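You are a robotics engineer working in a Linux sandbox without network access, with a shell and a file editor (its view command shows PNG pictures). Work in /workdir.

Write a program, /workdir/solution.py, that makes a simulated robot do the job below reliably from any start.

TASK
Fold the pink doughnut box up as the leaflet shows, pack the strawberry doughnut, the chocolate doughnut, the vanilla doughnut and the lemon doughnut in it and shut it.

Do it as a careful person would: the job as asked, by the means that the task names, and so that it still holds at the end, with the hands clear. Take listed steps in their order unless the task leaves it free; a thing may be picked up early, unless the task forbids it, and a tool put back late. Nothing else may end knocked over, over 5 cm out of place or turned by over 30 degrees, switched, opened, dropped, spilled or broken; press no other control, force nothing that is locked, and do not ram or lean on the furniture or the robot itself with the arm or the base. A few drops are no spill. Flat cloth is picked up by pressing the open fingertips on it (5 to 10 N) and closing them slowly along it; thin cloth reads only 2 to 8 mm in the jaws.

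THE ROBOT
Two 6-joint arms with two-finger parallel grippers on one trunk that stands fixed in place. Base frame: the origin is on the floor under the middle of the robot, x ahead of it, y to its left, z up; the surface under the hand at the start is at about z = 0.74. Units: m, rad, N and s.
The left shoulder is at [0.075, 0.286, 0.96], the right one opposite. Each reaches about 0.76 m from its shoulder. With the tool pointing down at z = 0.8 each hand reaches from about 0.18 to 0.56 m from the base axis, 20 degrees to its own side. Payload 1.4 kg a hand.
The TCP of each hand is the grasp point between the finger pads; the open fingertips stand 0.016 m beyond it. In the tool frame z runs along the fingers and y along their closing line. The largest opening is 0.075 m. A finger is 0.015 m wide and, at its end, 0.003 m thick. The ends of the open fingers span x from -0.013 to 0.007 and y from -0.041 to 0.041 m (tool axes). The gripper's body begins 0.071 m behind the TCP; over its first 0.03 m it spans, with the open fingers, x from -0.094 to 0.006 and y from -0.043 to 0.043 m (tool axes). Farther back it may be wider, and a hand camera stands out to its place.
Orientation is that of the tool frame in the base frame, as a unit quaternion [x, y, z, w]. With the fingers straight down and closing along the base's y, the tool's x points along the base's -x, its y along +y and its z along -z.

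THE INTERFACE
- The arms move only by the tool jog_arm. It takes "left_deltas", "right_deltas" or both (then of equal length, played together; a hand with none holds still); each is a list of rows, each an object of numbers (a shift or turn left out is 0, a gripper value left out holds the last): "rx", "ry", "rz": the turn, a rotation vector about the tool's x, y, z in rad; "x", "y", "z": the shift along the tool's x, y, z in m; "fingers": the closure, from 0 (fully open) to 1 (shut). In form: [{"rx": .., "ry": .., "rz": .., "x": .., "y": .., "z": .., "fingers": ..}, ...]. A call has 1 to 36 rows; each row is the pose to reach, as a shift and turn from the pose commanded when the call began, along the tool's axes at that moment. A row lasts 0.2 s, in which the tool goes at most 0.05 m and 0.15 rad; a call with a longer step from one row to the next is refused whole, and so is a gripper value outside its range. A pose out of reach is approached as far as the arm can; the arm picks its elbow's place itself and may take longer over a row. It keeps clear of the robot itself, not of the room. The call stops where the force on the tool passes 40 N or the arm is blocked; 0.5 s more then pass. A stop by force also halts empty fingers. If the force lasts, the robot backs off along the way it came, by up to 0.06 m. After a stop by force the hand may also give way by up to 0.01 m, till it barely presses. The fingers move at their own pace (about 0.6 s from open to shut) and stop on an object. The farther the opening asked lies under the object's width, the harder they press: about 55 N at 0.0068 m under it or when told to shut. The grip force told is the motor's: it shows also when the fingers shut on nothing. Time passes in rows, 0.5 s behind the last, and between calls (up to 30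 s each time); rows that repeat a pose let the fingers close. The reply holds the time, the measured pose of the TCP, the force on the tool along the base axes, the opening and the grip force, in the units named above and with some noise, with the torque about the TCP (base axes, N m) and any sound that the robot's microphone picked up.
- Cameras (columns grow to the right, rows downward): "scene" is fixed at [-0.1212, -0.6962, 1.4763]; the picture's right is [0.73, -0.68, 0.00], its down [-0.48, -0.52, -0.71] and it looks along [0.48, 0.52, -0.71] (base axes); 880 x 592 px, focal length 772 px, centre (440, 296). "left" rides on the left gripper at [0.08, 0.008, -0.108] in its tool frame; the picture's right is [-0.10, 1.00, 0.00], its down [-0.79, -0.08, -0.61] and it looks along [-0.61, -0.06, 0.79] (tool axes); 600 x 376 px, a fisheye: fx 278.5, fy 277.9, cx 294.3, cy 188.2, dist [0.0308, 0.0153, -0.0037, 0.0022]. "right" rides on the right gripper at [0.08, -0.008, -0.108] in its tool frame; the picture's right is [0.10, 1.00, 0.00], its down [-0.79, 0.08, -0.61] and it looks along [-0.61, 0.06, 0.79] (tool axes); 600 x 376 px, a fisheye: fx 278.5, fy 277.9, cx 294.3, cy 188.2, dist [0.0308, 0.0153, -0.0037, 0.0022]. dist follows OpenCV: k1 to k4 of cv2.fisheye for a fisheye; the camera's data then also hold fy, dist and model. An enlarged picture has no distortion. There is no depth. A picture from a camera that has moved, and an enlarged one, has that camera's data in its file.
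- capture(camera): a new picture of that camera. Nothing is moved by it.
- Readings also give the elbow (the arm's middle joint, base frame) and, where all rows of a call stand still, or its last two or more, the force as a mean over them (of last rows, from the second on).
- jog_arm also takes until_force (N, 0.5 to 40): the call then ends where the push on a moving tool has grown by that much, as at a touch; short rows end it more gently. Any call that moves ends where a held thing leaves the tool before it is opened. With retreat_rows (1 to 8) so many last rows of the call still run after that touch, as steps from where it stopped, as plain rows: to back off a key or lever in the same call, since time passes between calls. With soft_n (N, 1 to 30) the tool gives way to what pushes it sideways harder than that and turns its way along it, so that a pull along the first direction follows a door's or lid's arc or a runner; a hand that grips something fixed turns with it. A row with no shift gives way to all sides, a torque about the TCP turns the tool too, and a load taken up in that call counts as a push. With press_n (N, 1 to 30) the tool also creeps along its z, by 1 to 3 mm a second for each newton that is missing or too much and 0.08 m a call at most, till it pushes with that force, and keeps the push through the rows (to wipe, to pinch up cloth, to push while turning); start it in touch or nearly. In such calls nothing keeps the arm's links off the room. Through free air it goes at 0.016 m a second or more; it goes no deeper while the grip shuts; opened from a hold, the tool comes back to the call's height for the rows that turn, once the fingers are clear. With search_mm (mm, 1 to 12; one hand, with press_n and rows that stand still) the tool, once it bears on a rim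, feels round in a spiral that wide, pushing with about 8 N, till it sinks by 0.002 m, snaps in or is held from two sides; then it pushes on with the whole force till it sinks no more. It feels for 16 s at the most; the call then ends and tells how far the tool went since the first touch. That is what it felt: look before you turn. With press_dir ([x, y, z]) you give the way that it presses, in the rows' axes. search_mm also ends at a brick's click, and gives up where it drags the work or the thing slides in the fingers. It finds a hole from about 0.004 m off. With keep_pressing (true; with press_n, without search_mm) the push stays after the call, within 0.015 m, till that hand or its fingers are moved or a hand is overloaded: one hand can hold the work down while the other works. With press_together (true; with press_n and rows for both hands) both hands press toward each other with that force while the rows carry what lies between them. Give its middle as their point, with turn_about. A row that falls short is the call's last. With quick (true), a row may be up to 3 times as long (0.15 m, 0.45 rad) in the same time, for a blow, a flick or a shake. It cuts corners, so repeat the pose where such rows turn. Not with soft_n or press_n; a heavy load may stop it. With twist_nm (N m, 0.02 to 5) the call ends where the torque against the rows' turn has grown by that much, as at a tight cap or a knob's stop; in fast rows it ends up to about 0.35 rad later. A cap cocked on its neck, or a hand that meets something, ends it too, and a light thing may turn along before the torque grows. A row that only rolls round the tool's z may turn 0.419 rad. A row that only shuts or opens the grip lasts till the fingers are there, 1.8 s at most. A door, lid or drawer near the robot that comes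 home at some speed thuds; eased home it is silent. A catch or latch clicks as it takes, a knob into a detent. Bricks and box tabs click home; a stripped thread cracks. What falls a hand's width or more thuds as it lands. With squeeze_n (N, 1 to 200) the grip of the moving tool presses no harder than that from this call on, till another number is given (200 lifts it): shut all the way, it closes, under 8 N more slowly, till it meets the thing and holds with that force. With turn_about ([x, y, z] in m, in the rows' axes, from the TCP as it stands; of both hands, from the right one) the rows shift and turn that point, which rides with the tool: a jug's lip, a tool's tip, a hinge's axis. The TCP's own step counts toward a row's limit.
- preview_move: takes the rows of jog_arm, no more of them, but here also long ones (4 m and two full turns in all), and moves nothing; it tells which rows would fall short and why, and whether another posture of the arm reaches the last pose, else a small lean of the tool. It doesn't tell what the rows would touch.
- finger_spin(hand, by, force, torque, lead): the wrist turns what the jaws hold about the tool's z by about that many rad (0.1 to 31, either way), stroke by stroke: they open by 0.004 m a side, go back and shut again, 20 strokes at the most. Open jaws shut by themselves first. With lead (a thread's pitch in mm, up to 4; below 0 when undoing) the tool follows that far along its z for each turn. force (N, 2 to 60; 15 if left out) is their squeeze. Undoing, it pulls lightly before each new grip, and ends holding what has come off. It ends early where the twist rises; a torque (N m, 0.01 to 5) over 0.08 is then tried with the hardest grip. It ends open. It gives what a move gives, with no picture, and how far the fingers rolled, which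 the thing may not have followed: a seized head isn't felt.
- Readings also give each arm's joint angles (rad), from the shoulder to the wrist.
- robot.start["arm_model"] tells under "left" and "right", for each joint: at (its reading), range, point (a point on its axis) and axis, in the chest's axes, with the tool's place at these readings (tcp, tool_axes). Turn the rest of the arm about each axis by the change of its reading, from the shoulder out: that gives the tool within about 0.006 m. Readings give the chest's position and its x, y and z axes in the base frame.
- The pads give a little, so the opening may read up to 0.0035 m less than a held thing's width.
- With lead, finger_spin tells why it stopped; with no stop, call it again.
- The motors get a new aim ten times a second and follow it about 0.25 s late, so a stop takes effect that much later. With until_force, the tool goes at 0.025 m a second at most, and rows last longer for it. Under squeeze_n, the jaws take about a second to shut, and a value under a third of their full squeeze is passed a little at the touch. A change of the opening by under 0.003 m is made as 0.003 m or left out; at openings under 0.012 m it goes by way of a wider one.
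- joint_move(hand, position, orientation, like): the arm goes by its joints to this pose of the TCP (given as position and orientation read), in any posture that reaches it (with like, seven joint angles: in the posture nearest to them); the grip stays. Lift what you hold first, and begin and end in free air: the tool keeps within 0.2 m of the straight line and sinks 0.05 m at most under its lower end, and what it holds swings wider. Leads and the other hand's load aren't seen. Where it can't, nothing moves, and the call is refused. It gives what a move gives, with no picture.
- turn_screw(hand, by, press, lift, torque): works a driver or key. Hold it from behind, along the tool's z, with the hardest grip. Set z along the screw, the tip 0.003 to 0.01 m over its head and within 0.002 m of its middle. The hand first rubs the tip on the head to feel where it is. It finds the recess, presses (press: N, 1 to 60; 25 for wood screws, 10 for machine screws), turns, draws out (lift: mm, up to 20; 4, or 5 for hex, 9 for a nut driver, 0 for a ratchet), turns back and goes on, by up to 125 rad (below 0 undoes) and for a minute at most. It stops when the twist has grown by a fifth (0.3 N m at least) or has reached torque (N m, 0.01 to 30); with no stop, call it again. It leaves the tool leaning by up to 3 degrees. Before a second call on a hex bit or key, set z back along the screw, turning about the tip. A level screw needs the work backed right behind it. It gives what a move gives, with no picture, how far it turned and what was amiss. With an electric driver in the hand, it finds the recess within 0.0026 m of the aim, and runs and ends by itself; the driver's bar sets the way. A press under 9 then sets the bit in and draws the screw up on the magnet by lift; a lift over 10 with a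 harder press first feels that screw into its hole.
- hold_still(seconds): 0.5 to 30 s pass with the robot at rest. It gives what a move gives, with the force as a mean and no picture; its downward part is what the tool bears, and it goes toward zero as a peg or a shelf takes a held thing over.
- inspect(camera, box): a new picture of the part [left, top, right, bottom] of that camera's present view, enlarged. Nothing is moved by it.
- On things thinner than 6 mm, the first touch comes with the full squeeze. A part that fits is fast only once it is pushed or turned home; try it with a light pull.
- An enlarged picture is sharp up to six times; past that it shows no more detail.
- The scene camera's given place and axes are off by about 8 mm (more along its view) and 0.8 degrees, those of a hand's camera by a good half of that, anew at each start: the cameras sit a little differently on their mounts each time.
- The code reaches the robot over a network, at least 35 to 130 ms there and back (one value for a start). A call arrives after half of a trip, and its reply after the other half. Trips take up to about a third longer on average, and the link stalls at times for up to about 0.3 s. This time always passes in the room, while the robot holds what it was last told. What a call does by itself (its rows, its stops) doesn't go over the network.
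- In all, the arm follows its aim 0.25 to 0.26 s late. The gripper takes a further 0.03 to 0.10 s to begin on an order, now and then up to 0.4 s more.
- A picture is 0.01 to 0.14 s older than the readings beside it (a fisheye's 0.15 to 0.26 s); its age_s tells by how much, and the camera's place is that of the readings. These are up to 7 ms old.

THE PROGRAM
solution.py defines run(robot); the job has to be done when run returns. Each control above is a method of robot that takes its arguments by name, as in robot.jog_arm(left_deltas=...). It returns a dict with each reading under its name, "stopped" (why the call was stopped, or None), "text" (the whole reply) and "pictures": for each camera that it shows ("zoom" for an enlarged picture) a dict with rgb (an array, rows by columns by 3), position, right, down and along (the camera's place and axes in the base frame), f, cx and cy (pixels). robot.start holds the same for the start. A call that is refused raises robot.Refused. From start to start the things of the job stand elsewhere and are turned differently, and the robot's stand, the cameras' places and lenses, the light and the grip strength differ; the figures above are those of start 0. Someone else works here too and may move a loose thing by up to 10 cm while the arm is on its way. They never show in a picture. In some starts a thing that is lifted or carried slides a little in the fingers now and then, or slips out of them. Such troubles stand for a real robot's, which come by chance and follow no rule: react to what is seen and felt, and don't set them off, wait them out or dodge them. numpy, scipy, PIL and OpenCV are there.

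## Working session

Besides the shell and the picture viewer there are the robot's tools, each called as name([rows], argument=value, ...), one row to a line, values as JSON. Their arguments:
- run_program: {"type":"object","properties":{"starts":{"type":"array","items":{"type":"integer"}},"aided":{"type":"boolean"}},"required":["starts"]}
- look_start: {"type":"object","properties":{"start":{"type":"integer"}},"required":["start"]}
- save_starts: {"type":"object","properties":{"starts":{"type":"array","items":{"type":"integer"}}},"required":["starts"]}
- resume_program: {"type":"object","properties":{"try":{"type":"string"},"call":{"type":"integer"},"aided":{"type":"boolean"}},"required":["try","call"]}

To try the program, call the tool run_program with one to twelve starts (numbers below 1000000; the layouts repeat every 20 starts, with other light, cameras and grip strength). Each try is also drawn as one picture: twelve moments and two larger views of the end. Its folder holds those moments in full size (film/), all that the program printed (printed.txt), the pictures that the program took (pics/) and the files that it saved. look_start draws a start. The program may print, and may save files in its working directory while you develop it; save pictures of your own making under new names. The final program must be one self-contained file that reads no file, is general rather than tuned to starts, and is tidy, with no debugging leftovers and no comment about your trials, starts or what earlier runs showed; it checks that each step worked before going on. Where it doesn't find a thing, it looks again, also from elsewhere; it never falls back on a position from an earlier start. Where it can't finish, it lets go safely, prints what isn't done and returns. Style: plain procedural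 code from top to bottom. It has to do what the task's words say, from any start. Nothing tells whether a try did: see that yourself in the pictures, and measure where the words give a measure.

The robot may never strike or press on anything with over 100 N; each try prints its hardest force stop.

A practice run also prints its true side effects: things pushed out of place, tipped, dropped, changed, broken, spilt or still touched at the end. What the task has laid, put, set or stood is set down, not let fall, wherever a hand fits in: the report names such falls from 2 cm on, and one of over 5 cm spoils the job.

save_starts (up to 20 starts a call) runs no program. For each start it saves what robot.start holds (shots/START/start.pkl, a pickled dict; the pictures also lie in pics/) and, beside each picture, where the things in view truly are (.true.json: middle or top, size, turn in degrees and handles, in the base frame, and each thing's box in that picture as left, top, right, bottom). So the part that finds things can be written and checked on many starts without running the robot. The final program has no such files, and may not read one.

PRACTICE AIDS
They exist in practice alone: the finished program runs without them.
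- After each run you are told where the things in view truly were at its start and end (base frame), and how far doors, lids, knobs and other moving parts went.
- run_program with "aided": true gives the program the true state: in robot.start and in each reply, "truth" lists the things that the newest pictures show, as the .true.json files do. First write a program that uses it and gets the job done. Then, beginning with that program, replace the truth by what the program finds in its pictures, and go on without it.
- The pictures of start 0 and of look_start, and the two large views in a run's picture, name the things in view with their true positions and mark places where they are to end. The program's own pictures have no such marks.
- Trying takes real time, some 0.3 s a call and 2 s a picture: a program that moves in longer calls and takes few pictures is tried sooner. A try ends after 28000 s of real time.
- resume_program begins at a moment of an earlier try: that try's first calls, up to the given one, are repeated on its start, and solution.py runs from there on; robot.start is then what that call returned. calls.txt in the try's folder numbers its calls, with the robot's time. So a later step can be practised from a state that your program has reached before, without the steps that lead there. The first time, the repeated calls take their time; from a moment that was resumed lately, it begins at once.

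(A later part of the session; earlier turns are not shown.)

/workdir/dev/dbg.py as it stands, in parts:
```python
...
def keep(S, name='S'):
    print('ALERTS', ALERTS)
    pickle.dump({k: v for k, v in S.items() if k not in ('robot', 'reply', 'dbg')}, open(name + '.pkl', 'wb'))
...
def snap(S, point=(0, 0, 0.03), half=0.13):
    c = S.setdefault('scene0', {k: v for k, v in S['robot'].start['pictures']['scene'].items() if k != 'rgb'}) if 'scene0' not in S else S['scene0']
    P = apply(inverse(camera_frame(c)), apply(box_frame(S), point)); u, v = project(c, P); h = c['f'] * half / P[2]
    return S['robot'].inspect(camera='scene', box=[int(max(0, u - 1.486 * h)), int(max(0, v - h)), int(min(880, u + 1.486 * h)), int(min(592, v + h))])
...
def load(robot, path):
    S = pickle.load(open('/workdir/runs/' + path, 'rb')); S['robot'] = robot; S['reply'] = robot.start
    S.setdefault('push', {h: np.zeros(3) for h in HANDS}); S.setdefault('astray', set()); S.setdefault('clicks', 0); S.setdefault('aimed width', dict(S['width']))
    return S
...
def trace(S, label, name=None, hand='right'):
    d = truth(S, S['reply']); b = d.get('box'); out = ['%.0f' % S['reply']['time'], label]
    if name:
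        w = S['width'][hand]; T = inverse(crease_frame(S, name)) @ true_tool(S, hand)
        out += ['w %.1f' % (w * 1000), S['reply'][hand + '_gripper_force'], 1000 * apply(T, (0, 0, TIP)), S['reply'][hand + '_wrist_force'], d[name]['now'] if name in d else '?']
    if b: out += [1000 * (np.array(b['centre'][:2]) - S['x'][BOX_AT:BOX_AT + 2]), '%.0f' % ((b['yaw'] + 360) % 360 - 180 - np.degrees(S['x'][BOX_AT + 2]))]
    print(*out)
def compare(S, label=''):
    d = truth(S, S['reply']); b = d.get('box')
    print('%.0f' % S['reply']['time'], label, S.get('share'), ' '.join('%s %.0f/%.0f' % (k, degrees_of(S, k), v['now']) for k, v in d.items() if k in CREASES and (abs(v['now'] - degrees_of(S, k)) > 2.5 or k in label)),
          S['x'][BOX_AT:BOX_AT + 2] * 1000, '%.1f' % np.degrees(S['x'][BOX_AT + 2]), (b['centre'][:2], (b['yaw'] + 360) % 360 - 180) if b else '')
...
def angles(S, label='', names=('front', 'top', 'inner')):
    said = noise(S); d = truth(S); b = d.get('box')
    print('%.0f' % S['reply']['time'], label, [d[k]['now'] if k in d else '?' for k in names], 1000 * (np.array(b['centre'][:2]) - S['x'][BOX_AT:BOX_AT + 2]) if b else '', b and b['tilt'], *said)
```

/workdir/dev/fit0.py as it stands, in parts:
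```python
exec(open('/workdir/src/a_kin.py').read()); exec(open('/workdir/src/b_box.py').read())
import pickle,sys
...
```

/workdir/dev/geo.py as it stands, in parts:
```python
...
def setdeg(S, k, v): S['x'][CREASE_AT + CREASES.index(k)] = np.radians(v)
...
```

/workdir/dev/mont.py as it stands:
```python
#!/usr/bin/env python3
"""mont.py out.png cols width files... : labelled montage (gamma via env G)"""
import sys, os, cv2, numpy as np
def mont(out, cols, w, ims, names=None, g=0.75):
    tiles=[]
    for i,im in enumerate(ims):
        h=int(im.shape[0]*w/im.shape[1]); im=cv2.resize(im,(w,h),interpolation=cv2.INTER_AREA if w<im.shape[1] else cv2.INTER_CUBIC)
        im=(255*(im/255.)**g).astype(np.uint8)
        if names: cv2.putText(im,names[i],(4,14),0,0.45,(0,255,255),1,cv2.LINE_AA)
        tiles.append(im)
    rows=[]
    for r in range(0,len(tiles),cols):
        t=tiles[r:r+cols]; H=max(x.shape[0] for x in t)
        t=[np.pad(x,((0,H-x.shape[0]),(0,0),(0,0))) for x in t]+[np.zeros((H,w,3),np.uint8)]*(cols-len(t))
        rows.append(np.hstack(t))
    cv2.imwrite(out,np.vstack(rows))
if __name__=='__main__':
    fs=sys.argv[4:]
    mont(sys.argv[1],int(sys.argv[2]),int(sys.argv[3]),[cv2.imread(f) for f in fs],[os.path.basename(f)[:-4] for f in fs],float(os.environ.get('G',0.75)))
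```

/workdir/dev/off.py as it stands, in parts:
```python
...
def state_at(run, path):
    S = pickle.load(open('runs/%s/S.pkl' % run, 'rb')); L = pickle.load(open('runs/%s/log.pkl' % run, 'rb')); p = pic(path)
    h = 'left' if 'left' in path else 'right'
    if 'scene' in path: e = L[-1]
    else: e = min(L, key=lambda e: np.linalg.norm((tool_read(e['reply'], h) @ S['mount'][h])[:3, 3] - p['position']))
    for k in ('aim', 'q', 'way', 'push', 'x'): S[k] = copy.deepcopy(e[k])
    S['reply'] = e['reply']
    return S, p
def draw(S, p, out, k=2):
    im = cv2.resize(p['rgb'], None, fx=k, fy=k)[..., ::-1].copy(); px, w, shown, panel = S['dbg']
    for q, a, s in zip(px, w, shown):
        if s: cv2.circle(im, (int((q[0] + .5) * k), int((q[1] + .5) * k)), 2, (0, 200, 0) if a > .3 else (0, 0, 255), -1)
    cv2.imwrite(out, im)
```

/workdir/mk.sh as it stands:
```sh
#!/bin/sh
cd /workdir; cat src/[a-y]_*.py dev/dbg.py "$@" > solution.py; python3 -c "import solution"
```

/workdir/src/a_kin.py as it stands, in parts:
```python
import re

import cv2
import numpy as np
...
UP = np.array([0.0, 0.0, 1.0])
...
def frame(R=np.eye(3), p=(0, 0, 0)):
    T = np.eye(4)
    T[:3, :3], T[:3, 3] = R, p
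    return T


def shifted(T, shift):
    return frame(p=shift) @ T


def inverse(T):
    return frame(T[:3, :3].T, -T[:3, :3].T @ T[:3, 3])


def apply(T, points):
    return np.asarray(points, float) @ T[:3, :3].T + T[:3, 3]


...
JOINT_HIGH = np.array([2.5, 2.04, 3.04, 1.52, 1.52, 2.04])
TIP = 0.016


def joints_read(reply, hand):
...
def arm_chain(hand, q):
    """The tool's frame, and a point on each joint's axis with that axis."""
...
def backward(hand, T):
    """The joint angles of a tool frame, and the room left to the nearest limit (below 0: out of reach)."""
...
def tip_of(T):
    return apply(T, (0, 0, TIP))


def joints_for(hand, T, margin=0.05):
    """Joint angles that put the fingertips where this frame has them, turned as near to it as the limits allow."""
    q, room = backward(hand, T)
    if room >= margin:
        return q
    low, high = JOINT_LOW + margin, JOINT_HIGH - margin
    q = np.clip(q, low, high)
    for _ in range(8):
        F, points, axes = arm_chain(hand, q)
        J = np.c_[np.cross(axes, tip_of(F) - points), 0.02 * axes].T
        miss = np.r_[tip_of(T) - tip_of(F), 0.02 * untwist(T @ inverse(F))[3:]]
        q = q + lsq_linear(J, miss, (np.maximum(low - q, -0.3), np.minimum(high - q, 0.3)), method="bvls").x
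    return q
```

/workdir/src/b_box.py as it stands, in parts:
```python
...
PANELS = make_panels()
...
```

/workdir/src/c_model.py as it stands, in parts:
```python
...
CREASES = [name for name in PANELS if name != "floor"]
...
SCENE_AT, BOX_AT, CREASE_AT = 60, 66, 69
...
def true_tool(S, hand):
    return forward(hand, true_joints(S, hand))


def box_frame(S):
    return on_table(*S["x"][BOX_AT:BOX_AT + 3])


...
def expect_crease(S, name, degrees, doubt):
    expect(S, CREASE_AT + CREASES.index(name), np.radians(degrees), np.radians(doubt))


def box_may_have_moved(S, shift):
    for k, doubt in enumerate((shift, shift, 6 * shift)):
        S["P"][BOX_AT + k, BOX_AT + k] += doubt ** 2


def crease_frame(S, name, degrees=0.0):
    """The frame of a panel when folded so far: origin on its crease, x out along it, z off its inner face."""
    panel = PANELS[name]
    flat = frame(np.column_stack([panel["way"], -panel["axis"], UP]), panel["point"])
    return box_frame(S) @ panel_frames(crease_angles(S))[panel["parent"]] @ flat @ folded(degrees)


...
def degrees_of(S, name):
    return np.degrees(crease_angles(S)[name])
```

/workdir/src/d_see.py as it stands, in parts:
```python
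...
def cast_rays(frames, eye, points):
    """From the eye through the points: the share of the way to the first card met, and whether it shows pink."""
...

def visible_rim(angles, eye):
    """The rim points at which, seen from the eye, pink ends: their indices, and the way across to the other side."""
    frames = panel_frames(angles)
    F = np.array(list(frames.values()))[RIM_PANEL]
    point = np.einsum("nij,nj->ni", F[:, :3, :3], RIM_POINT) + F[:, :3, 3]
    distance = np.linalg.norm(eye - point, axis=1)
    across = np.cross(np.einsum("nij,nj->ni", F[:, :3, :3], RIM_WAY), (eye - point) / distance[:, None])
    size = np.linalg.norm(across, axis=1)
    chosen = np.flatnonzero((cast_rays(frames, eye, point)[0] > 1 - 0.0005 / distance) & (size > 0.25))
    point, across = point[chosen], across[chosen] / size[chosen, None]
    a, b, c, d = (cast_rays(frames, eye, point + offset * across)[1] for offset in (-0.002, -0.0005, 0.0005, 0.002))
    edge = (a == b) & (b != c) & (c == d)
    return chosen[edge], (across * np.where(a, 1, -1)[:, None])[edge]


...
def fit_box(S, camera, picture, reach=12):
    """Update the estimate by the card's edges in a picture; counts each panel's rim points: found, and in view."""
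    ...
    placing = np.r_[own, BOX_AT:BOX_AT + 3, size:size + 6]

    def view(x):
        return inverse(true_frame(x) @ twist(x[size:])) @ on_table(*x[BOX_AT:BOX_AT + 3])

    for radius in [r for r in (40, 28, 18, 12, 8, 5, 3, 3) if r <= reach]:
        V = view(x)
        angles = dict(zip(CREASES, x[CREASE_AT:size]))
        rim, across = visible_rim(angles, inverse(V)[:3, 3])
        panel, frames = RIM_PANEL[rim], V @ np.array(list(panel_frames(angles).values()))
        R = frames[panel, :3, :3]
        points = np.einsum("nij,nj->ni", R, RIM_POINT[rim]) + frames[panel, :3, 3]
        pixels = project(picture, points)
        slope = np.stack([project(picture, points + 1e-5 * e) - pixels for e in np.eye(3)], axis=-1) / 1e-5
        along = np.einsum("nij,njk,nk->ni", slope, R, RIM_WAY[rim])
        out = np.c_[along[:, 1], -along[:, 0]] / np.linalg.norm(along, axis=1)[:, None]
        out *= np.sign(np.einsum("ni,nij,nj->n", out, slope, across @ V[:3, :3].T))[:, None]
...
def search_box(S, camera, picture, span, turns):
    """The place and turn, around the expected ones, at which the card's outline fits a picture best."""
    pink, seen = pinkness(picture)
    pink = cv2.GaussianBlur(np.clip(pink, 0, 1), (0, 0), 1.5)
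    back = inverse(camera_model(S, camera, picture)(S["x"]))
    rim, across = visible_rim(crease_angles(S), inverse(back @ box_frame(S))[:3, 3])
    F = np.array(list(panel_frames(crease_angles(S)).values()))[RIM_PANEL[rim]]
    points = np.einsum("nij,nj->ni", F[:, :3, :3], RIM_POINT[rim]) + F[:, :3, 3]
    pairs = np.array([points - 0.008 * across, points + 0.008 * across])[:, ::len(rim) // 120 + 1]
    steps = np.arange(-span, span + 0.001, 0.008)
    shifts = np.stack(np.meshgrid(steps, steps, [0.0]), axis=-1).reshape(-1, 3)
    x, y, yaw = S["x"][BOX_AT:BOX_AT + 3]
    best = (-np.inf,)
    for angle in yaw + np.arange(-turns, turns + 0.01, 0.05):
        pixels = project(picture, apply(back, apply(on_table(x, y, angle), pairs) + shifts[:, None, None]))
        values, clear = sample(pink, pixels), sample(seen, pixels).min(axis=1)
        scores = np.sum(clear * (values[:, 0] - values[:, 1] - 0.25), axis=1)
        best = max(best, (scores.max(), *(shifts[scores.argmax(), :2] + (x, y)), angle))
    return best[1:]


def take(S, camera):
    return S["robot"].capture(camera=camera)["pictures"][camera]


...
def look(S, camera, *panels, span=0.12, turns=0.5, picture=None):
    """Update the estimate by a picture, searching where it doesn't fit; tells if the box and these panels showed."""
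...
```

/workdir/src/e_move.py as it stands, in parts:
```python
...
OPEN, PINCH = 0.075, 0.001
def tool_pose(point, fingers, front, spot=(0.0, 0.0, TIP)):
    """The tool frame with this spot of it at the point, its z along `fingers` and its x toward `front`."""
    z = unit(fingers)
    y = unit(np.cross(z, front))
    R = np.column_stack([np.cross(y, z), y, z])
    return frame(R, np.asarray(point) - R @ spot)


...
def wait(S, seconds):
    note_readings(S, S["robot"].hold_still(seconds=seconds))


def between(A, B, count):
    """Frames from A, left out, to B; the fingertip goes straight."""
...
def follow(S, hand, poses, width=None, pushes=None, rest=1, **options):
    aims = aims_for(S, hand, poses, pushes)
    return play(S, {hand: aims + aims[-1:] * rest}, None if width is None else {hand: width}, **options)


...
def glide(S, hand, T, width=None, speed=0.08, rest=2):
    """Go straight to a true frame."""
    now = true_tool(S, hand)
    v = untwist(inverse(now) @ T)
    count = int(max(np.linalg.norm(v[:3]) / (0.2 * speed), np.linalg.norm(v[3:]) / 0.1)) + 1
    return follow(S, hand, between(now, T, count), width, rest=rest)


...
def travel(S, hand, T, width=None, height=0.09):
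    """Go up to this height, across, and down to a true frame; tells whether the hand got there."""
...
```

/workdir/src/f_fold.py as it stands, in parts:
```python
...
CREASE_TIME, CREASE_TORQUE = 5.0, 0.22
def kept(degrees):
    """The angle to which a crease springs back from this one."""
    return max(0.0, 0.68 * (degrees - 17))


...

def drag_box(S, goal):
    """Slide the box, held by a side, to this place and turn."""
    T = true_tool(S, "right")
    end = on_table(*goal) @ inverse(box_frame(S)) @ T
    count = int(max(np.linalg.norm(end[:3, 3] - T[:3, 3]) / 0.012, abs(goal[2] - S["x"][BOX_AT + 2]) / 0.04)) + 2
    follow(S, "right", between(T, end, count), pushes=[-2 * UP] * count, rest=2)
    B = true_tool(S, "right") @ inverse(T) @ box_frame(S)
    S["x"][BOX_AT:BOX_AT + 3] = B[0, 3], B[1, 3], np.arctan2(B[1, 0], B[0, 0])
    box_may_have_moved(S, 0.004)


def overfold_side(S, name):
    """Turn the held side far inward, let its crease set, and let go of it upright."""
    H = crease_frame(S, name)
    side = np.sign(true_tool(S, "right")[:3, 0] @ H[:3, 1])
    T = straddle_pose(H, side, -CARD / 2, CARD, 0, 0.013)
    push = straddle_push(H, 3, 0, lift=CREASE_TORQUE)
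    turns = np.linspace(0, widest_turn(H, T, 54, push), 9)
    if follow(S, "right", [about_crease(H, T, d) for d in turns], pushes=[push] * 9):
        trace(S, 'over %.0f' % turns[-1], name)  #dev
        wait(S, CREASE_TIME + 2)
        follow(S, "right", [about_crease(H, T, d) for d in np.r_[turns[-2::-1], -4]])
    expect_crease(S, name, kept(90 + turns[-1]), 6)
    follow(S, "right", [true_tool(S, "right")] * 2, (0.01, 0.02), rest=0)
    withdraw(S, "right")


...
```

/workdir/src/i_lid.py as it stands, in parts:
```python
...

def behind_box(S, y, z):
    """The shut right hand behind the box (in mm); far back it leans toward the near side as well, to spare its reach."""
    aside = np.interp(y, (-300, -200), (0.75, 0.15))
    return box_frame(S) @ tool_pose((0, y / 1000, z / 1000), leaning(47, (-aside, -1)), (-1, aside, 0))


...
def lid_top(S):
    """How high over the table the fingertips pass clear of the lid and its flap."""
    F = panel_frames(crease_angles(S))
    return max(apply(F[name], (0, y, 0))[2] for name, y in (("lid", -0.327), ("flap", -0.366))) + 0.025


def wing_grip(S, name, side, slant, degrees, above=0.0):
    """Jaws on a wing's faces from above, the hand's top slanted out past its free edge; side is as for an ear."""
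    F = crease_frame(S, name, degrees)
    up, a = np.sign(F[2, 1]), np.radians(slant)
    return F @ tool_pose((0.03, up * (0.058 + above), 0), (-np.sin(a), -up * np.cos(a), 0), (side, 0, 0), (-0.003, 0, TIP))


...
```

```bash
cd /workdir; python3 - <<'E'
import re
s=open('src/i_lid.py').read()
s=s[:s.index('def wing_grip')]
s+='''def view_lid(S, *panels):
    """Look at the raised lid from above the box."""
    for name, doubt in (("back", 3), ("lid", 6)):
        expect_crease(S, name, degrees_of(S, name), doubt)
    for y in (-0.07, -0.11, -0.04):
        T = box_frame(S) @ tool_pose((-0.04, y, lid_top(S)), -UP, (-1, 0, 0))
        travel(S, "right", T, 0.04, height=lid_top(S))
        box_may_have_moved(S, 0.003)
        seen = look(S, "right", "lid", *panels)
        compare(S, 'lid back ' + ' '.join(panels))  #dev
        if seen:
            return True
    return False


def supposing(S, place=None, lean=0.0):
    """The estimate with the box at another place, or the lid leaning more; where that lies flat, the back wall gives."""
    other = {**S, "x": S["x"].copy()}
    if place is not None:
        other["x"][BOX_AT:BOX_AT + 3] = place
    lid = degrees_of(S, "lid") + lean
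    other["x"][CREASE_AT + CREASES.index("lid")] = np.radians(max(lid, 0.0))
    other["x"][CREASE_AT + CREASES.index("back")] += np.radians(min(lid, 0.0))
    return other


def lid_grip(S, name, side, slant, degrees):
    """Jaws on the faces of a wing or of the flap, from above; side is as for an ear, slant leans the hand's top."""
    F, a = crease_frame(S, name, degrees), np.radians(slant)
    if name == "flap":
        return F @ tool_pose((0.013, 0.01, 0), (-np.cos(a), np.sin(a), 0), (0, -1, 0), (-0.003, 0, TIP))
    up = 1 if name == "near wing" else -1
    return F @ tool_pose((0.03, up * 0.058, 0), (-np.sin(a), -up * np.cos(a), 0), (side, 0, 0), (-0.003, 0, TIP))


def roll_poses(S, name, side, slant, lean, turns):
    """The grips along a roll, in whose first part the lid's lean changes by so much."""
    shares = np.minimum(1.5 * (turns - turns[0]) / (turns[-1] - turns[0]), 1)
    return [lid_grip(supposing(S, lean=share * lean), name, side, slant, d) for share, d in zip(shares, turns)]


def plan_roll(S, name):
    """The way to turn a wing or the flap farthest: the box's place, the grip, the lid's lean and the angles."""
    now, (x, y, yaw), plans = degrees_of(S, name), S["x"][BOX_AT:BOX_AT + 3], []
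    places = [(x, y, yaw), (0.345, y, 0.0), (0.345, y, -0.17)]
    if name != "far wing":
        places += [(0.37, y, 0.17), (0.37, y, -0.17)]
    grips, leans = WING_GRIPS, (0, 15, -15)
    if name == "flap":
        grips, leans = ((1, 15, 142), (1, 22, 128)), (-degrees_of(S, "lid") - 9,)
    for (moves, place), (side, slant, most), lean in product(enumerate(places), grips, leans):
        there = supposing(S, place)
        starts = [d for d in now + np.arange(0, 31, 6) if at_ease("right", lid_grip(there, name, side, slant, d))]
        if starts and starts[0] + 20 < most:
            turns = np.linspace(starts[0], most, 16)
            fits = [at_ease("right", T) for T in roll_poses(there, name, side, slant, lean, turns)]
            count = (fits + [False]).index(False)
            worth = turns[count - 1] - 0.3 * (starts[0] - now) - 4 * bool(moves) - 2 * bool(lean)
            plans.append((worth, place, (name, side, slant, lean, turns), count))
    return max(plans, key=lambda plan: plan[0])[1:] if plans else None


def roll_lid_part(S, name):
    """Take a wing or the flap by its faces, turn it far inward, let its crease set, and let go."""
    plan = plan_roll(S, name)
    if plan is None:
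        return False
    place, roll, count = plan
    side, slant, _, turns = roll[1:]
    print(name, np.round(place, 3).tolist(), roll[1:4], turns[0], turns[count - 1])  #dev
    if np.abs(place - S["x"][BOX_AT:BOX_AT + 3]).max() > 0.002:
        drag_box(S, "left", place)
    now = degrees_of(S, name)
    width = 0.04 + 0.0004 * (turns[0] - now)

    def open_grip(depth):
        T = lid_grip(S, name, side, slant, turns[0])
        middle = tip_of(lid_grip(S, name, side, slant, (now + turns[0]) / 2))
        return shifted(T, middle - tip_of(T) + depth * T[:3, 2])

    if not travel(S, "right", open_grip(-0.055), width, height=lid_top(S)):
        return False
    box_may_have_moved(S, 0.002)
    fit_box(S, "right", take(S, "right"), 8)
    compare(S, name + ' lid')  #dev
    poses = roll_poses(S, *roll)[:count]
    if (glide(S, "right", open_grip(-0.035), rest=0) and glide(S, "right", open_grip(0), rest=1)
            and follow(S, "right", between(open_grip(0), poses[0], 4), np.linspace(width, PINCH, 5)[1:], rest=2)
            and S["width"]["right"] > 0.0012):
        trace(S, 'gripped', name)  #dev
        rest = kept(turns[count - 1] - 4)
        if follow(S, "right", poses):
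            wait(S, CREASE_TIME)
            trace(S, 'rolled', name); take(S, 'right')  #dev
            follow(S, "right", poses[min(np.searchsorted(turns, rest), count - 1):][::-1], rest=0)
        expect_crease(S, name, max(now, rest), 8)
    T = true_tool(S, "right")
    follow(S, "right", [T] * 2 + [T @ frame(p=(0, 0, -d)) for d in (0.01, 0.025, 0.045, 0.06)], (0.015, 0.036), rest=0)
    return True


def fold_lid_parts(S):
    """Fold both wings square to the lid and the flap nearly so, while the left hand holds the front wall."""
    for name, degrees in (("far wing", 85), ("near wing", 85), ("flap", 76)):
        for attempt in range(6):
            if view_lid(S, name) and degrees_of(S, name) >= degrees:
                break
            if attempt == 5 or not roll_lid_part(S, name):
                return False
    return True
'''
s=s.replace('''

def behind_box''','''# Grips on a wing: the camera's side, the hand's slant, and the angle at which the inner finger meets the lid.
WING_GRIPS = ((1, 15, 125), (1, 20, 135), (1, 30, 148), (1, 42, 156), (-1, 0, 125), (-1, 12, 146), (-1, 20, 153),
              (-1, 28, 156))


def behind_box''',1)
open('src/i_lid.py','w').write(s)

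s=open('src/a_kin.py').read()
s=s.replace('import re\n','import re\nfrom itertools import product\n')
s=s.replace('''def joints_for(''','''def distance_to_link(points, a, b):
    share = np.clip((points - a) @ (b - a) / np.sum((b - a) ** 2), 0, 1)
    return np.linalg.norm(points - a - np.outer(share, b - a), axis=1)


def at_ease(hand, T):
    """Whether the arm reaches a frame with room to spare, the hand clear of its upper arm, its foot and the stand."""
    q, room = backward(hand, T)
    if room < 0.07:
        return False
    joints = arm_chain(hand, q)[1]
    points = apply(T, [(0.08, 0, -0.108), *product((-0.094, 0.006), (-0.043, 0.043), (-0.071, -0.1))])
    camera = np.arange(len(points)) == 0
    return bool(np.all(distance_to_link(points, joints[1], joints[2]) > 0.092)
                and np.all(distance_to_link(points, joints[0] - 0.1 * UP, joints[0]) > 0.092 + 0.023 * camera)
                and np.all(np.linalg.norm(np.maximum(points[:, ::2] - STAND_CORNER, 0), axis=1) > 0.03 + 0.01 * camera))


def joints_for(''')
s=s.replace('TIP = 0.016\n','TIP = 0.016\nSTAND_CORNER = np.array([0.15, 0.893])\n')
open('src/a_kin.py','w').write(s)

s=open('src/f_fold.py').read()
old=s[s.index('def drag_box'):s.index('def overfold_side')]
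new=old.replace('drag_box(S, goal)','drag_box(S, hand, goal)').replace('"right"','hand').replace('held by a side','held by a wall')
s=s.replace(old,new).replace('drag_box(S, goal)','drag_box(S, "right", goal)')
open('src/f_fold.py','w').write(s)

s=open('src/d_see.py').read()
s=s.replace('def visible_rim(angles, eye):','def visible_rim(angles, eye, focal):')
s=s.replace('''    a, b, c, d = (cast_rays(frames, eye, point + offset * across)[1] for offset in (-0.002, -0.0005, 0.0005, 0.002))''',
'''    strip = np.maximum(0.002, 2.4 * distance[chosen, None] / focal)
    a, b, c, d = (cast_rays(frames, eye, point + offset * across)[1] for offset in (-strip, -0.0005, 0.0005, strip))''')
s=s.replace('visible_rim(angles, inverse(V)[:3, 3])','visible_rim(angles, inverse(V)[:3, 3], picture["f"])').replace('inverse(back @ box_frame(S))[:3, 3])','inverse(back @ box_frame(S))[:3, 3], picture["f"])')
open('src/d_see.py','w').write(s)
E
cat > dev/exp31.py <<'E'
def run(robot):
    S = load(robot, '045_start2/S.pkl')
    expect_crease(S, 'back', 40, 3); expect_crease(S, 'lid', 26, 4)
    for name, degrees, doubt in (("front", 90.3, 0.2), ("near side", 89, 0.5), ("far side", 89, 0.5)):
        expect_crease(S, name, degrees, doubt)
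    print(fold_lid_parts(S))
    angles(S, '', ('near wing', 'far wing', 'flap', 'lid', 'back')); snap(S, (0, -0.15, 0.1), 0.2)
    keep(S)
E
./mk.sh dev/exp31.py; cat > a.py <<'E'
from dev.geo import *
import time
S=mk(0.35,-0.12,back=36,lid=26)
for n in ('near wing','far wing','flap'): print(n, crease_frame(S,n)[:3,1])
for y in (-0.12,-0.205):
  for back,lid in ((30,15),(38,26),(46,38)):
    S=mk(0.345,y,back=back,lid=lid); out=[]; t=time.time()
    for name,need in (('far wing',85),('near wing',85),('flap',76)):
        for k in range(4):
            if degrees_of(S,name)>=need: break
            p=plan_roll(S,name)
            if p is None: out.append('NONE'); break
            place,roll,count=p; S['x'][BOX_AT:BOX_AT+3]=place
            out.append('%s(%.3f,%.0f) %d/%d/%d %d-%d'%(name[:2],place[0],np.degrees(place[2]),*roll[1:4],roll[4][0],roll[4][count-1]))
            setdeg(S,name,max(degrees_of(S,name),kept(roll[4][count-1]-4)))
    print(y,back,lid,' | '.join(out),'%.1f'%(time.time()-t))
E
python3 a.py
```

```text
near wing [ 0.  -0.5  0.9]
far wing [ 0.   0.5 -0.9]
flap [1. 0. 0.]
-0.12 30 15 fa(0.345,-10) -1/0/15 0-108 | fa(0.345,-10) 1/42/0 65-156 | ne(0.370,10) 1/20/15 0-135 | ne(0.345,-10) -1/28/0 77-156 | fl(0.345,-10) 1/15/-24 0-142 2.3
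-0.12 38 26 fa(0.345,-10) -1/0/15 0-125 | fa(0.345,-10) 1/42/0 76-156 | ne(0.370,10) 1/20/0 0-135 | ne(0.345,-10) -1/28/0 77-156 | fl(0.345,-10) 1/15/-35 0-142 2.5
-0.12 46 38 fa(0.345,0) -1/0/0 0-125 | fa(0.345,0) 1/42/0 94-156 | ne(0.345,-10) -1/28/-15 30-156 | fl(0.345,-10) 1/15/-47 0-132 | fl(0.370,10) 1/15/-47 75-137 1.7
-0.205 30 15 NONE | ne(0.345,0) 1/20/15 6-135 | ne(0.370,-10) -1/20/15 101-153 | fl(0.370,-10) 1/15/-24 0-142 1.6
-0.205 38 26 fa(0.345,-10) -1/0/15 0-108 | fa(0.345,-10) 1/42/0 77-156 | ne(0.370,10) 1/20/15 0-135 | ne(0.345,-10) -1/20/0 77-153 | fl(0.345,-10) 1/15/-35 0-142 2.4
-0.205 46 38 fa(0.345,0) -1/0/15 0-125 | fa(0.345,0) 1/42/0 88-156 | ne(0.370,10) 1/20/-15 0-135 | ne(0.370,10) -1/20/15 77-153 | fl(0.370,10) 1/15/-47 0-132 | fl(0.370,10) 1/15/-47 75-137 2.4
```

```bash
cd /workdir; python3 - <<'E'
s=open('src/i_lid.py').read()
s=s.replace('''(0.345, y, 0.0), (0.345, y, -0.17)]''','''(0.345, y, 0.0), (0.345, y, -0.17), (0.33, y, -0.3)]''')
open('src/i_lid.py','w').write(s)
E
./mk.sh dev/exp31.py; python3 a.py | tail -3; tail -3 runs/045_start2/calls.txt
```

```text
-0.205 30 15 NONE | ne(0.345,0) 1/20/15 6-135 | ne(0.330,-17) -1/28/15 95-156 | fl(0.345,-10) 1/15/-24 0-142 1.8
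-0.205 38 26 fa(0.330,-17) -1/0/15 0-116 | fa(0.330,-17) 1/42/0 71-156 | ne(0.370,10) 1/20/15 0-135 | ne(0.345,-10) -1/20/0 77-153 | fl(0.345,-10) 1/15/-35 0-142 2.8
-0.205 46 38 fa(0.345,0) -1/0/15 0-125 | fa(0.345,0) 1/42/0 88-156 | ne(0.370,10) 1/20/-15 0-135 | ne(0.370,10) -1/20/15 77-153 | fl(0.370,10) 1/15/-47 0-132 | fl(0.370,10) 1/15/-47 75-137 2.9
288 510.8 s jog_arm
289 511.0 s capture
290 511.1 s capture
```

resume_program(try="045_start2", call=290, aided=true)

```text
start 2: the program ran to its end; ended at 899 s after 126 calls; force stops 0; side effects: doughnut box is still touched; doughnut box front is still touched; doughnut box inner is still touched; picture: runs/048_start2/film.png
truly, at the start (base frame, m): pink doughnut box middle [0.439, -0.141, 0.741], turned 176.0 degrees; strawberry doughnut middle [0.399, 0.247, 0.755], turned 175.0 degrees; pink doughnut box inside top [0.439, -0.143, 0.743], turned 176.0 degrees; chocolate doughnut middle [0.392, 0.162, 0.755], turned -114.0 degrees; vanilla doughnut middle [0.484, 0.241, 0.754], turned -44.0 degrees; lemon doughnut middle [0.477, 0.156, 0.755], turned 25.0 degrees; pink doughnut box right side middle [0.324, -0.133, 0.741], turned to 0.0 degrees (shut 90.0, open 0.0); doughnut tray middle [0.438, 0.201, 0.745], turned -94.0 degrees; pink doughnut box right front ear middle [0.333, -0.01, 0.741], turned to -0.0 degrees (shut 90.0, open 0.0); pink doughnut box right back ear middle [0.315, -0.252, 0.741], turned to 0.0 degrees (shut 90.0, open 0.0); pink doughnut box inner wall middle [0.452, 0.034, 0.741], turned to 0.0 degrees (shut 90.0, open 0.0); pink doughnut box front wall middle [0.448, -0.021, 0.741], turned to -0.0 degrees (shut 90.0, open 0.0); pink doughnut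 box wall top middle [0.45, 0.007, 0.741], turned to 0.0 degrees (shut 90.0, open 0.0); pink doughnut box back wall middle [0.43, -0.261, 0.741], turned to 0.0 degrees (shut 90.0, open 0.0); pink doughnut box left side middle [0.555, -0.149, 0.741], turned to 0.0 degrees (shut 90.0, open 0.0); pink doughnut box right lid wing middle [0.316, -0.372, 0.741], turned to 0.0 degrees (shut 90.0, open 0.0)
truly, at the end (base frame, m): pink doughnut box middle [0.365, -0.145, 0.742], turned -170.0 degrees; strawberry doughnut middle [0.399, 0.247, 0.755], turned 175.0 degrees; pink doughnut box inside top [0.366, -0.147, 0.744], turned -170.0 degrees; chocolate doughnut middle [0.392, 0.162, 0.755], turned -114.0 degrees; vanilla doughnut middle [0.484, 0.241, 0.754], turned -44.0 degrees; lemon doughnut middle [0.477, 0.156, 0.755], turned 25.0 degrees; pink doughnut box front wall middle [0.348, -0.05, 0.766], turned to 89.7 degrees (shut 90.0, open 0.0); pink doughnut box inner wall middle [0.349, -0.056, 0.767], turned to 103.5 degrees (shut 90.0, open 0.0); pink doughnut box wall top middle [0.349, -0.053, 0.79], turned to 76.9 degrees (shut 90.0, open 0.0); pink doughnut box right front ear middle [0.287, -0.064, 0.766], turned to 89.6 degrees (shut 90.0, open 0.0); pink doughnut box left side middle [0.456, -0.129, 0.767], turned to 88.6 degrees (shut 90.0, open 0.0); pink doughnut box right side middle [0.275, -0.161, 0.767], turned to 88.6 degrees (shut 90.0, open 0.0); pink doughnut box right back ear middle [0.317, -0.248, 0.768], turned to 89.6 degrees (shut 90.0, open 0.0); pink doughnut box back wall middle [0.386, -0.264, 0.746], turned to 5.4 degrees (shut 90.0, open 0.0); pink doughnut box left back ear middle [0.446, -0.225, 0.768], turned to 89.9 degrees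 (shut 90.0, open 0.0); pink doughnut box right lid wing middle [0.318, -0.379, 0.805], turned to 89.9 degrees (shut 90.0, open 0.0)
truly, parts that move: pink doughnut box right side turns from 90 (shut) to 0 (open) degrees: 0 at the start, 0 to 88.8 on the way, 88.6 at the end; pink doughnut box right front ear turns from 90 (shut) to 0 (open) degrees: -0 at the start, -0 to 90 on the way, 89.6 at the end; pink doughnut box right back ear turns from 90 (shut) to 0 (open) degrees: 0 at the start, 0 to 89.8 on the way, 89.6 at the end; pink doughnut box inner wall turns from 90 (shut) to 0 (open) degrees: 0 at the start, 0 to 103.5 on the way, 103.5 at the end; pink doughnut box front wall turns from 90 (shut) to 0 (open) degrees: -0 at the start, -0 to 90.5 on the way, 89.7 at the end; pink doughnut box wall top turns from 90 (shut) to 0 (open) degrees: 0 at the start, 0 to 79.6 on the way, 76.9 at the end; pink doughnut box back wall turns from 90 (shut) to 0 (open) degrees: 0 at the start, 0 to 40.1 on the way, 5.4 at the end; pink doughnut box left side turns from 90 (shut) to 0 (open) degrees: 0 at the start, 0 to 88.8 on the way, 88.6 at the end
 -0
729 lid back near wing near lid near wing 0.69 1/6 39/42 inner 100/103 flap 1/-7 near wing 162/90 lid 22/26 [ 346.  -142.3] -0.5 ([0.34, -0.137], 0.0)
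736 lid back near wing near 0.73 39/46 38/42 inner 100/103 flap 1/-7 near wing 160/90 lid 21/26 [ 345.5 -141.9] -0.6 ([0.339, -0.137], 0.0)
738 lid back flap near 0.73 41/49 48/55 inner 100/103 flap 1/-7 near wing 160/90 lid 21/26 [ 345.4 -141.9] -0.6 ([0.339, -0.137], 0.0)
flap [0.37, -0.142, 0.17] (1, 15, np.float64(-30.37606923255368)) 0.6042480409126312 142.0
744 flap lid near 0.73 41/49 48/55 inner 100/103 flap 1/-7 lid 21/26 near wing 160/90 [ 361.2 -144.9] 8.0 ([0.357, -0.14], 8.0)
749 gripped w 2.1 50.5 [12.5  7.6 -0.2] [4.1, -2.5, 1.3] -0.2 [-4.2  4.9] 0
760 rolled w 2.1 50.7 [-34.   10.  -86.2] [0.9, 1.3, 2.7] 137.6 [-0.2  2.9] 1
768 lid back flap search lid 0.50 2/9 35/44 inner 100/103 back 44/19 near wing 160/90 [ 361.2 -144.9] 8.0 ([0.361, -0.142], 9.0)
781 lid back flap search flap 0.41 33/51 28/40 inner 100/103 near wing 160/90 flap 82/81 [ 361.2 -144.9] 8.0 ([0.361, -0.141], 9.0)
793 lid back flap search lid 0.50 2/8 35/48 inner 100/103 back 44/19 near wing 160/90 [ 361.2 -144.9] 8.0 ([0.361, -0.141], 9.0)
flap [0.361, -0.145, 0.139] (1, 15, np.float64(-30.085349539400557)) 82.28 142.0
808 flap lid search lid 0.50 2/8 35/48 inner 100/103 flap 83/81 near wing 159/90 lid 7/21 [ 366.7 -148.4] 8.4 ([0.361, -0.141], 9.0)
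814 gripped w 2.0 50.4 [ 0.2  6.3 11.7] [0.4, 0.9, 1.2] 82.9 [-4.7  6.4] 1
823 rolled w 2.0 51.1 [-40.7  11.  -95.5] [0.5, 1.7, 0.4] 142.3 [-0.7 -0.6] 2
832 lid back flap search lid 0.43 4/9 40/50 inner 100/103 back 34/6 near wing 159/90 [ 366.7 -148.4] 8.4 ([0.364, -0.147], 10.0)
846 lid back flap search lid 0.46 4/10 36/49 inner 100/103 near wing 159/90 lid 7/22 [ 366.7 -148.4] 8.4 ([0.364, -0.146], 10.0)
860 lid back flap search lid 0.46 5/9 38/51 inner 100/103 back 34/6 near wing 159/90 [ 366.7 -148.4] 8.4 ([0.364, -0.146], 10.0)
flap [0.367, -0.148, 0.146] (1, 15, np.float64(-16.47402649802189)) 82.28 142.0
874 flap lid search lid 0.46 5/9 38/51 inner 100/103 flap 87/83 near wing 158/90 lid 6/22 [ 368.8 -150.7] 9.1 ([0.364, -0.146], 10.0)
880 gripped w 2.1 51.1 [ 0.4  4.8 11. ] [-2.4, 1.6, 0.1] 79.3 [-4.8  4.7] 1
890 rolled w 2.1 50.7 [-21.2   9.8 -51.5] [-0.8, 0.8, 2.8] 139.7 [-1.8  6.7] 2
898 lid back flap near 0.60 8/8 50/53 inner 100/104 back 8/5 near wing 160/90 [ 368.6 -147.7] 10.1 ([0.365, -0.145], 10.0)
True
898  [89.9, '?', '?', '?', 5.4] [-3.6  2.7] 1
ALERTS []
```

```bash
cd /workdir; head -24 runs/048_start2/printed.txt | cut -c1-200; ls runs/048_start2/pics/*.png | tr '\n' ' ' | sed 's/runs.048_start2.pics.//g'
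```

```text
516 lid back far wing near lid 0.72 4/7 9/9 flap 3/0 lid 23/26 [ 348.1 -136. ] -0.9 ([0.342, -0.13], -1.0)
521 lid back far wing near lid 0.71 1/5 12/12 lid 23/26 [ 348.  -134.7] -0.8 ([0.342, -0.13], -1.0)
527 lid back far wing near 0.70 6/8 59/59 back 42/40 [ 347.8 -133.5] -0.9 ([0.342, -0.13], -1.0)
far wing [0.33, -0.134, -0.3] (-1, 12, 15) 0.026844453086272316 136.26845629687242
534 far wing lid near 0.70 6/8 59/59 far wing 0/1 lid 23/25 [ 330.1 -142.1] -15.0 ([0.328, -0.136], -15.0)
538 gripped w 2.0 50.9 [ 25.  -60.9   0.1] [-4.9, 1.6, -0.4] 0.9 [-2.1  6.1] -0
551 rolled w 2.0 51.1 [-21.2 -49.8  57.2] [2.3, 0.6, 2.8] 136.3 [-1.1  7.1] -1
560 lid back far wing near lid far wing 0.64 3/6 5/6 lid 25/27 [ 333. -139.] -15.6 ([0.328, -0.135], -15.0)
568 lid back far wing near lid 0.78 0/0 26/27 lid 25/27 [ 333.1 -138.9] -15.8 ([0.328, -0.134], -16.0)
573 lid back far wing near lid 0.73 6/7 51/52 back 41/40 [ 333.4 -138.5] -15.9 ([0.328, -0.134], -16.0)
far wing [0.333, -0.138, -0.277] (1, 42, 0) 85.8126821558659 156.0
582 far wing lid near lid 0.73 6/7 51/52 far wing 80/80 lid 25/27 [ 331.3 -140.6] -15.7 ([0.328, -0.134], -16.0)
587 gripped w 2.0 50.6 [  2.9 -56.5  31.5] [2.1, -1.0, 0.2] 85.2 [-2.3  6.6] 1
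597 rolled w 2.0 51.0 [-28.7 -56.7  14.1] [1.4, -0.2, 2.8] 155.1 [-2.3  7.6] -0
606 lid back far wing near lid 0.66 4/7 7/9 flap 1/-1 lid 25/27 [ 333.  -136.8] -15.7 ([0.329, -0.133], -15.0)
612 lid back far wing near lid 0.71 0/1 23/25 flap 1/-1 lid 24/27 [ 333.1 -137. ] -15.7 ([0.328, -0.133], -15.0)
617 lid back far wing near 0.71 7/8 46/49 flap 1/-1 back 41/40 [ 333.2 -136.8] -15.8 ([0.328, -0.132], -16.0)
619 lid back near wing near lid 0.69 4/7 10/10 flap 1/-1 lid 25/26 [ 333.3 -137.8] -16.0 ([0.328, -0.132], -16.0)
625 lid back near wing near lid 0.78 0/0 6/8 flap 1/-1 lid 25/26 near wing -0/1 [ 333.2 -137.6] -16.0 ([0.328, -0.132], -16.0)
630 lid back near wing near 0.73 7/8 9/9 back 41/40 [ 333.6 -136.8] -16.0 ([0.328, -0.132], -16.0)
near wing [0.37, -0.137, 0.17] (1, 20, 0) -0.19658913521605226 135.0
639 near wing lid near 0.73 7/8 9/9 near wing -0/1 lid 25/26 [ 365.9 -141.9] 9.2 ([0.36, -0.136], 9.0)
644 gripped w 2.0 51.6 [32.3 57.4  0.1] [0.0, -2.3, 3.1] -0.3 [-5.9  5.9] -0
656 rolled w 2.0 50.6 [-22.4  57.6  21.8] [-4.4, 1.2, -0.9] 133.8 [-3.9  5.9] 1
342_right.png 344_right.png 346_right.png 348_right.png 351_right.png 358_right.png 362_right.png 365_right.png 367_right.png 369_right.png 375_right.png 380_right.png 382_right.png 384_right.png 386_right.png 388_right.png 390_right.png 394_right.png 400_right.png 404_right.png 407_right.png 409_right.png 412_right.png 418_right.png 423_right.png 425_right.png 427_right.png 430_right.png 436_right.png 441_right.png 443_right.png 445_right.png 448_right.png 454_right.png 458_right.png 460_right.png 463_right.png 465_right.png 471_right.png 475_right.png 476_scene.png 477_zoom.png 
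```

```bash
cd /workdir; sed -n 25,32p runs/048_start2/printed.txt | cut -c1-200; P=runs/048_start2/pics; python3 dev/mont.py /tmp/m.png 3 560 $P/342_right.png $P/346_right.png $P/404_right.png $P/427_right.png $P/436_right.png $P/441_right.png $P/445_right.png $P/475_right.png $P/477_zoom.png
```

```text
666 lid back near wing search lid near wing 0.49 0/5 29/103 flap 1/-7 near wing 78/78 lid 25/27 [ 365.9 -141.9] 9.2 ([0.369, -0.135], 12.0)
686 lid back near wing near lid 0.60 0/3 75/105 flap 1/-7 near wing 79/78 lid 22/27 [ 374.3 -140.6] 12.0 ([0.369, -0.135], 12.0)
692 lid back near wing near lid 0.65 2/6 31/40 inner 100/103 flap 1/-7 near wing 79/78 [ 373.2 -139.9] 11.7 ([0.368, -0.135], 12.0)
near wing [0.345, -0.14, 0.0] (-1, 20, 0) 78.91086659709408 153.0
704 near wing lid near lid 0.65 2/6 31/40 inner 100/103 flap 1/-7 near wing 79/78 lid 23/26 [ 345.4 -142. ] 0.1 ([0.344, -0.137], 1.0)
709 gripped w 2.0 50.8 [ 6.  58.  26.2] [1.3, -0.4, 1.8] 78.6 [-3.4  5. ] -0
719 rolled w 2.0 50.7 [-23.5  58.1  12.7] [-4.1, 1.4, -1.6] 152.0 [-4.4  4. ] -0
729 lid back near wing near lid near wing 0.69 1/6 39/42 inner 100/103 flap 1/-7 near wing 162/90 lid 22/26 [ 346.  -142.3] -0.5 ([0.34, -0.137], 0.0)
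```

View /tmp/m.png

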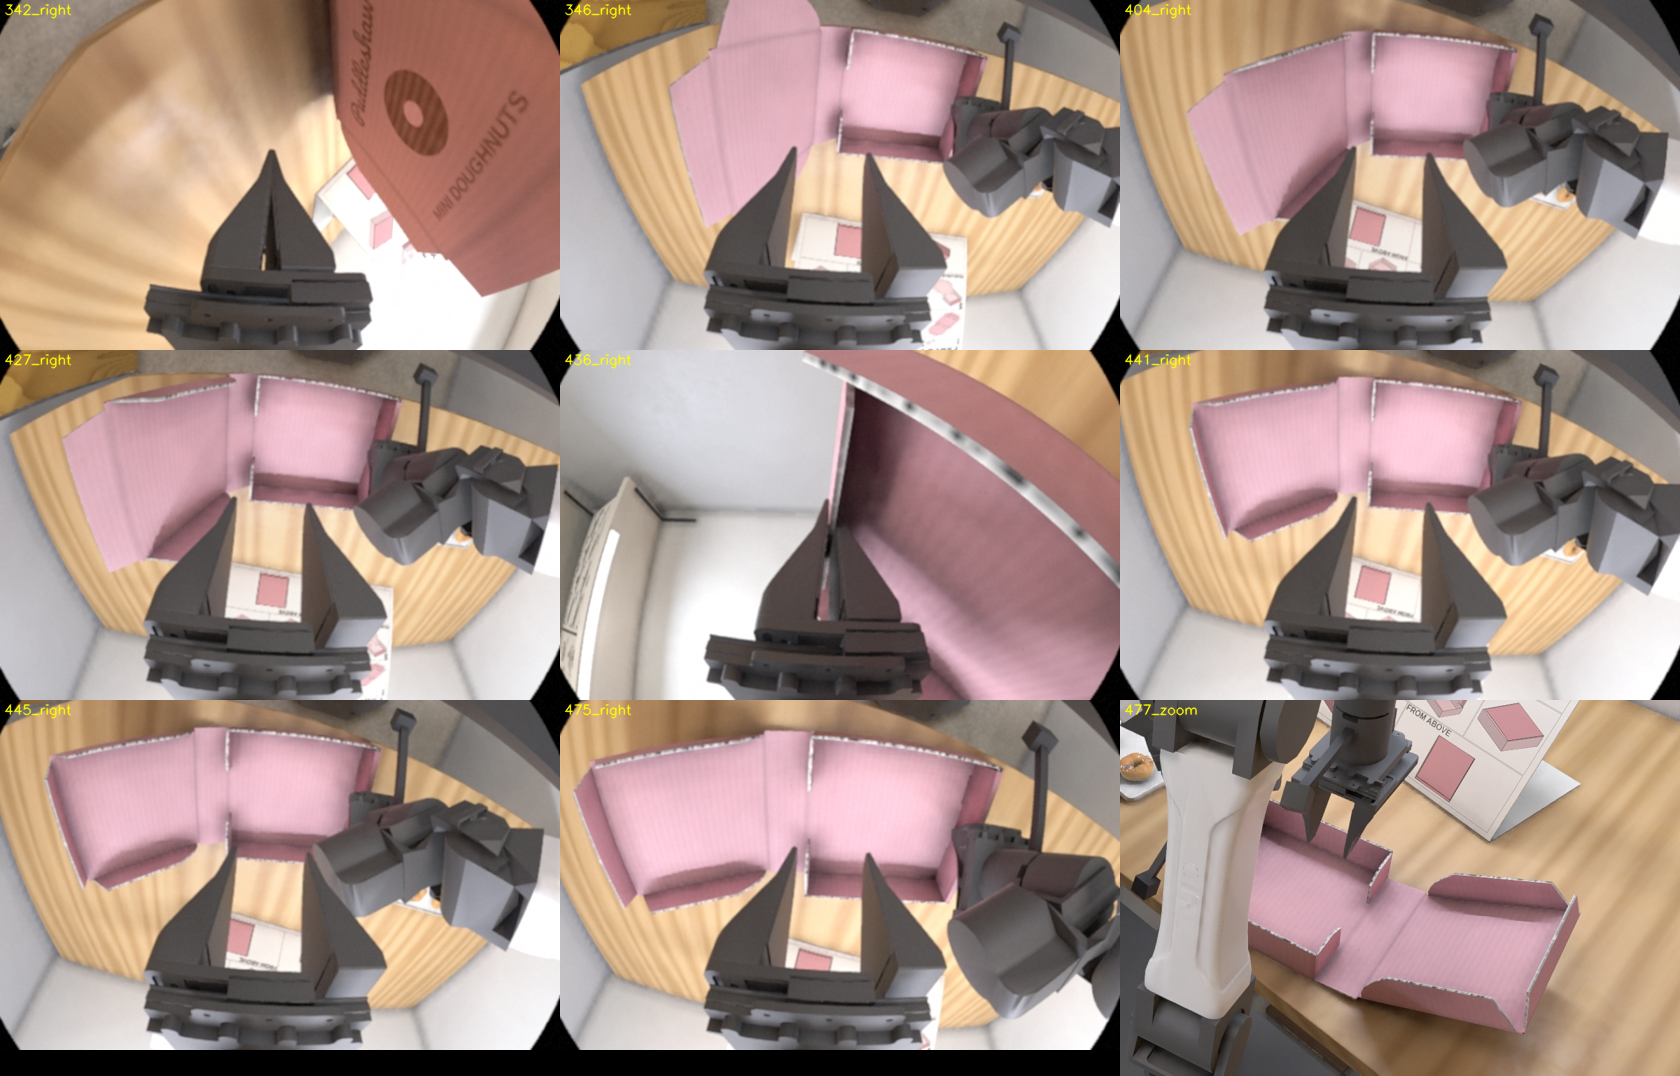

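```bash
cd /workdir
cat > a.py <<'E'
from dev.off import *
fs=[]
for n,tr in ((423,dict(near_wing=90,back=40,lid=26)),(427,dict(near_wing=90,back=40,lid=26)),(441,dict(near_wing=90,back=19,lid=21,flap=81)),(400,dict(near_wing=78,back=40,lid=26))):
    S,p=state_at('048_start2','runs/048_start2/pics/%d_right.png'%n)
    for k,v in tr.items(): expect_crease(S,k.replace('_',' '),v,5)
    expect_crease(S,'flap',tr.get('flap',-5),5)
    box_may_have_moved(S,0.003 if n!=400 else 0.01)
    c=fit_box(S,'right',p,12)
    print(n, {k:round(degrees_of(S,k)) for k in ('back','lid','flap','near wing','far wing')}, ' '.join('%s %d/%d'%(k,*c[:,i]) for i,k in enumerate(PANELS) if c[1,i]))
    draw(S,p,'/tmp/f%d.png'%n,3); im=cv2.imread('/tmp/f%d.png'%n)[:760,100:1400]; cv2.imwrite('/tmp/f%d.png'%n,im); fs.append('/tmp/f%d.png'%n)
import os; os.system('python3 dev/mont.py /tmp/m.png 2 900 '+' '.join(fs))
E
python3 a.py
```

```text
423 {'back': 42, 'lid': 24, 'flap': -8, 'near wing': 91, 'far wing': 92} floor 0/1 front 12/13 top 12/12 inner 1/1 back 20/34 lid 5/6 flap 51/55 near side 17/69 near back ear 6/15 near wing 67/111 far side 37/39 far back ear 1/2 far wing 5/11
427 {'back': 43, 'lid': 23, 'flap': -7, 'near wing': 91, 'far wing': 92} front 11/13 top 12/12 inner 1/1 back 24/36 lid 5/6 flap 48/55 near side 21/70 near back ear 5/17 near wing 66/110 far side 31/32 far back ear 0/3 far wing 8/9
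441 {'back': 19, 'lid': 21, 'flap': 82, 'near wing': 91, 'far wing': 92} floor 0/4 front 12/16 top 10/13 inner 2/5 back 22/36 lid 3/8 flap 44/46 near side 32/117 near back ear 8/26 near wing 68/112 far side 30/32 far back ear 0/2 far wing 46/48
400 {'back': 38, 'lid': 29, 'flap': -10, 'near wing': 78, 'far wing': 92} floor 1/1 back 10/10 flap 42/42 near side 8/9 near back ear 13/27 near wing 0/37
```

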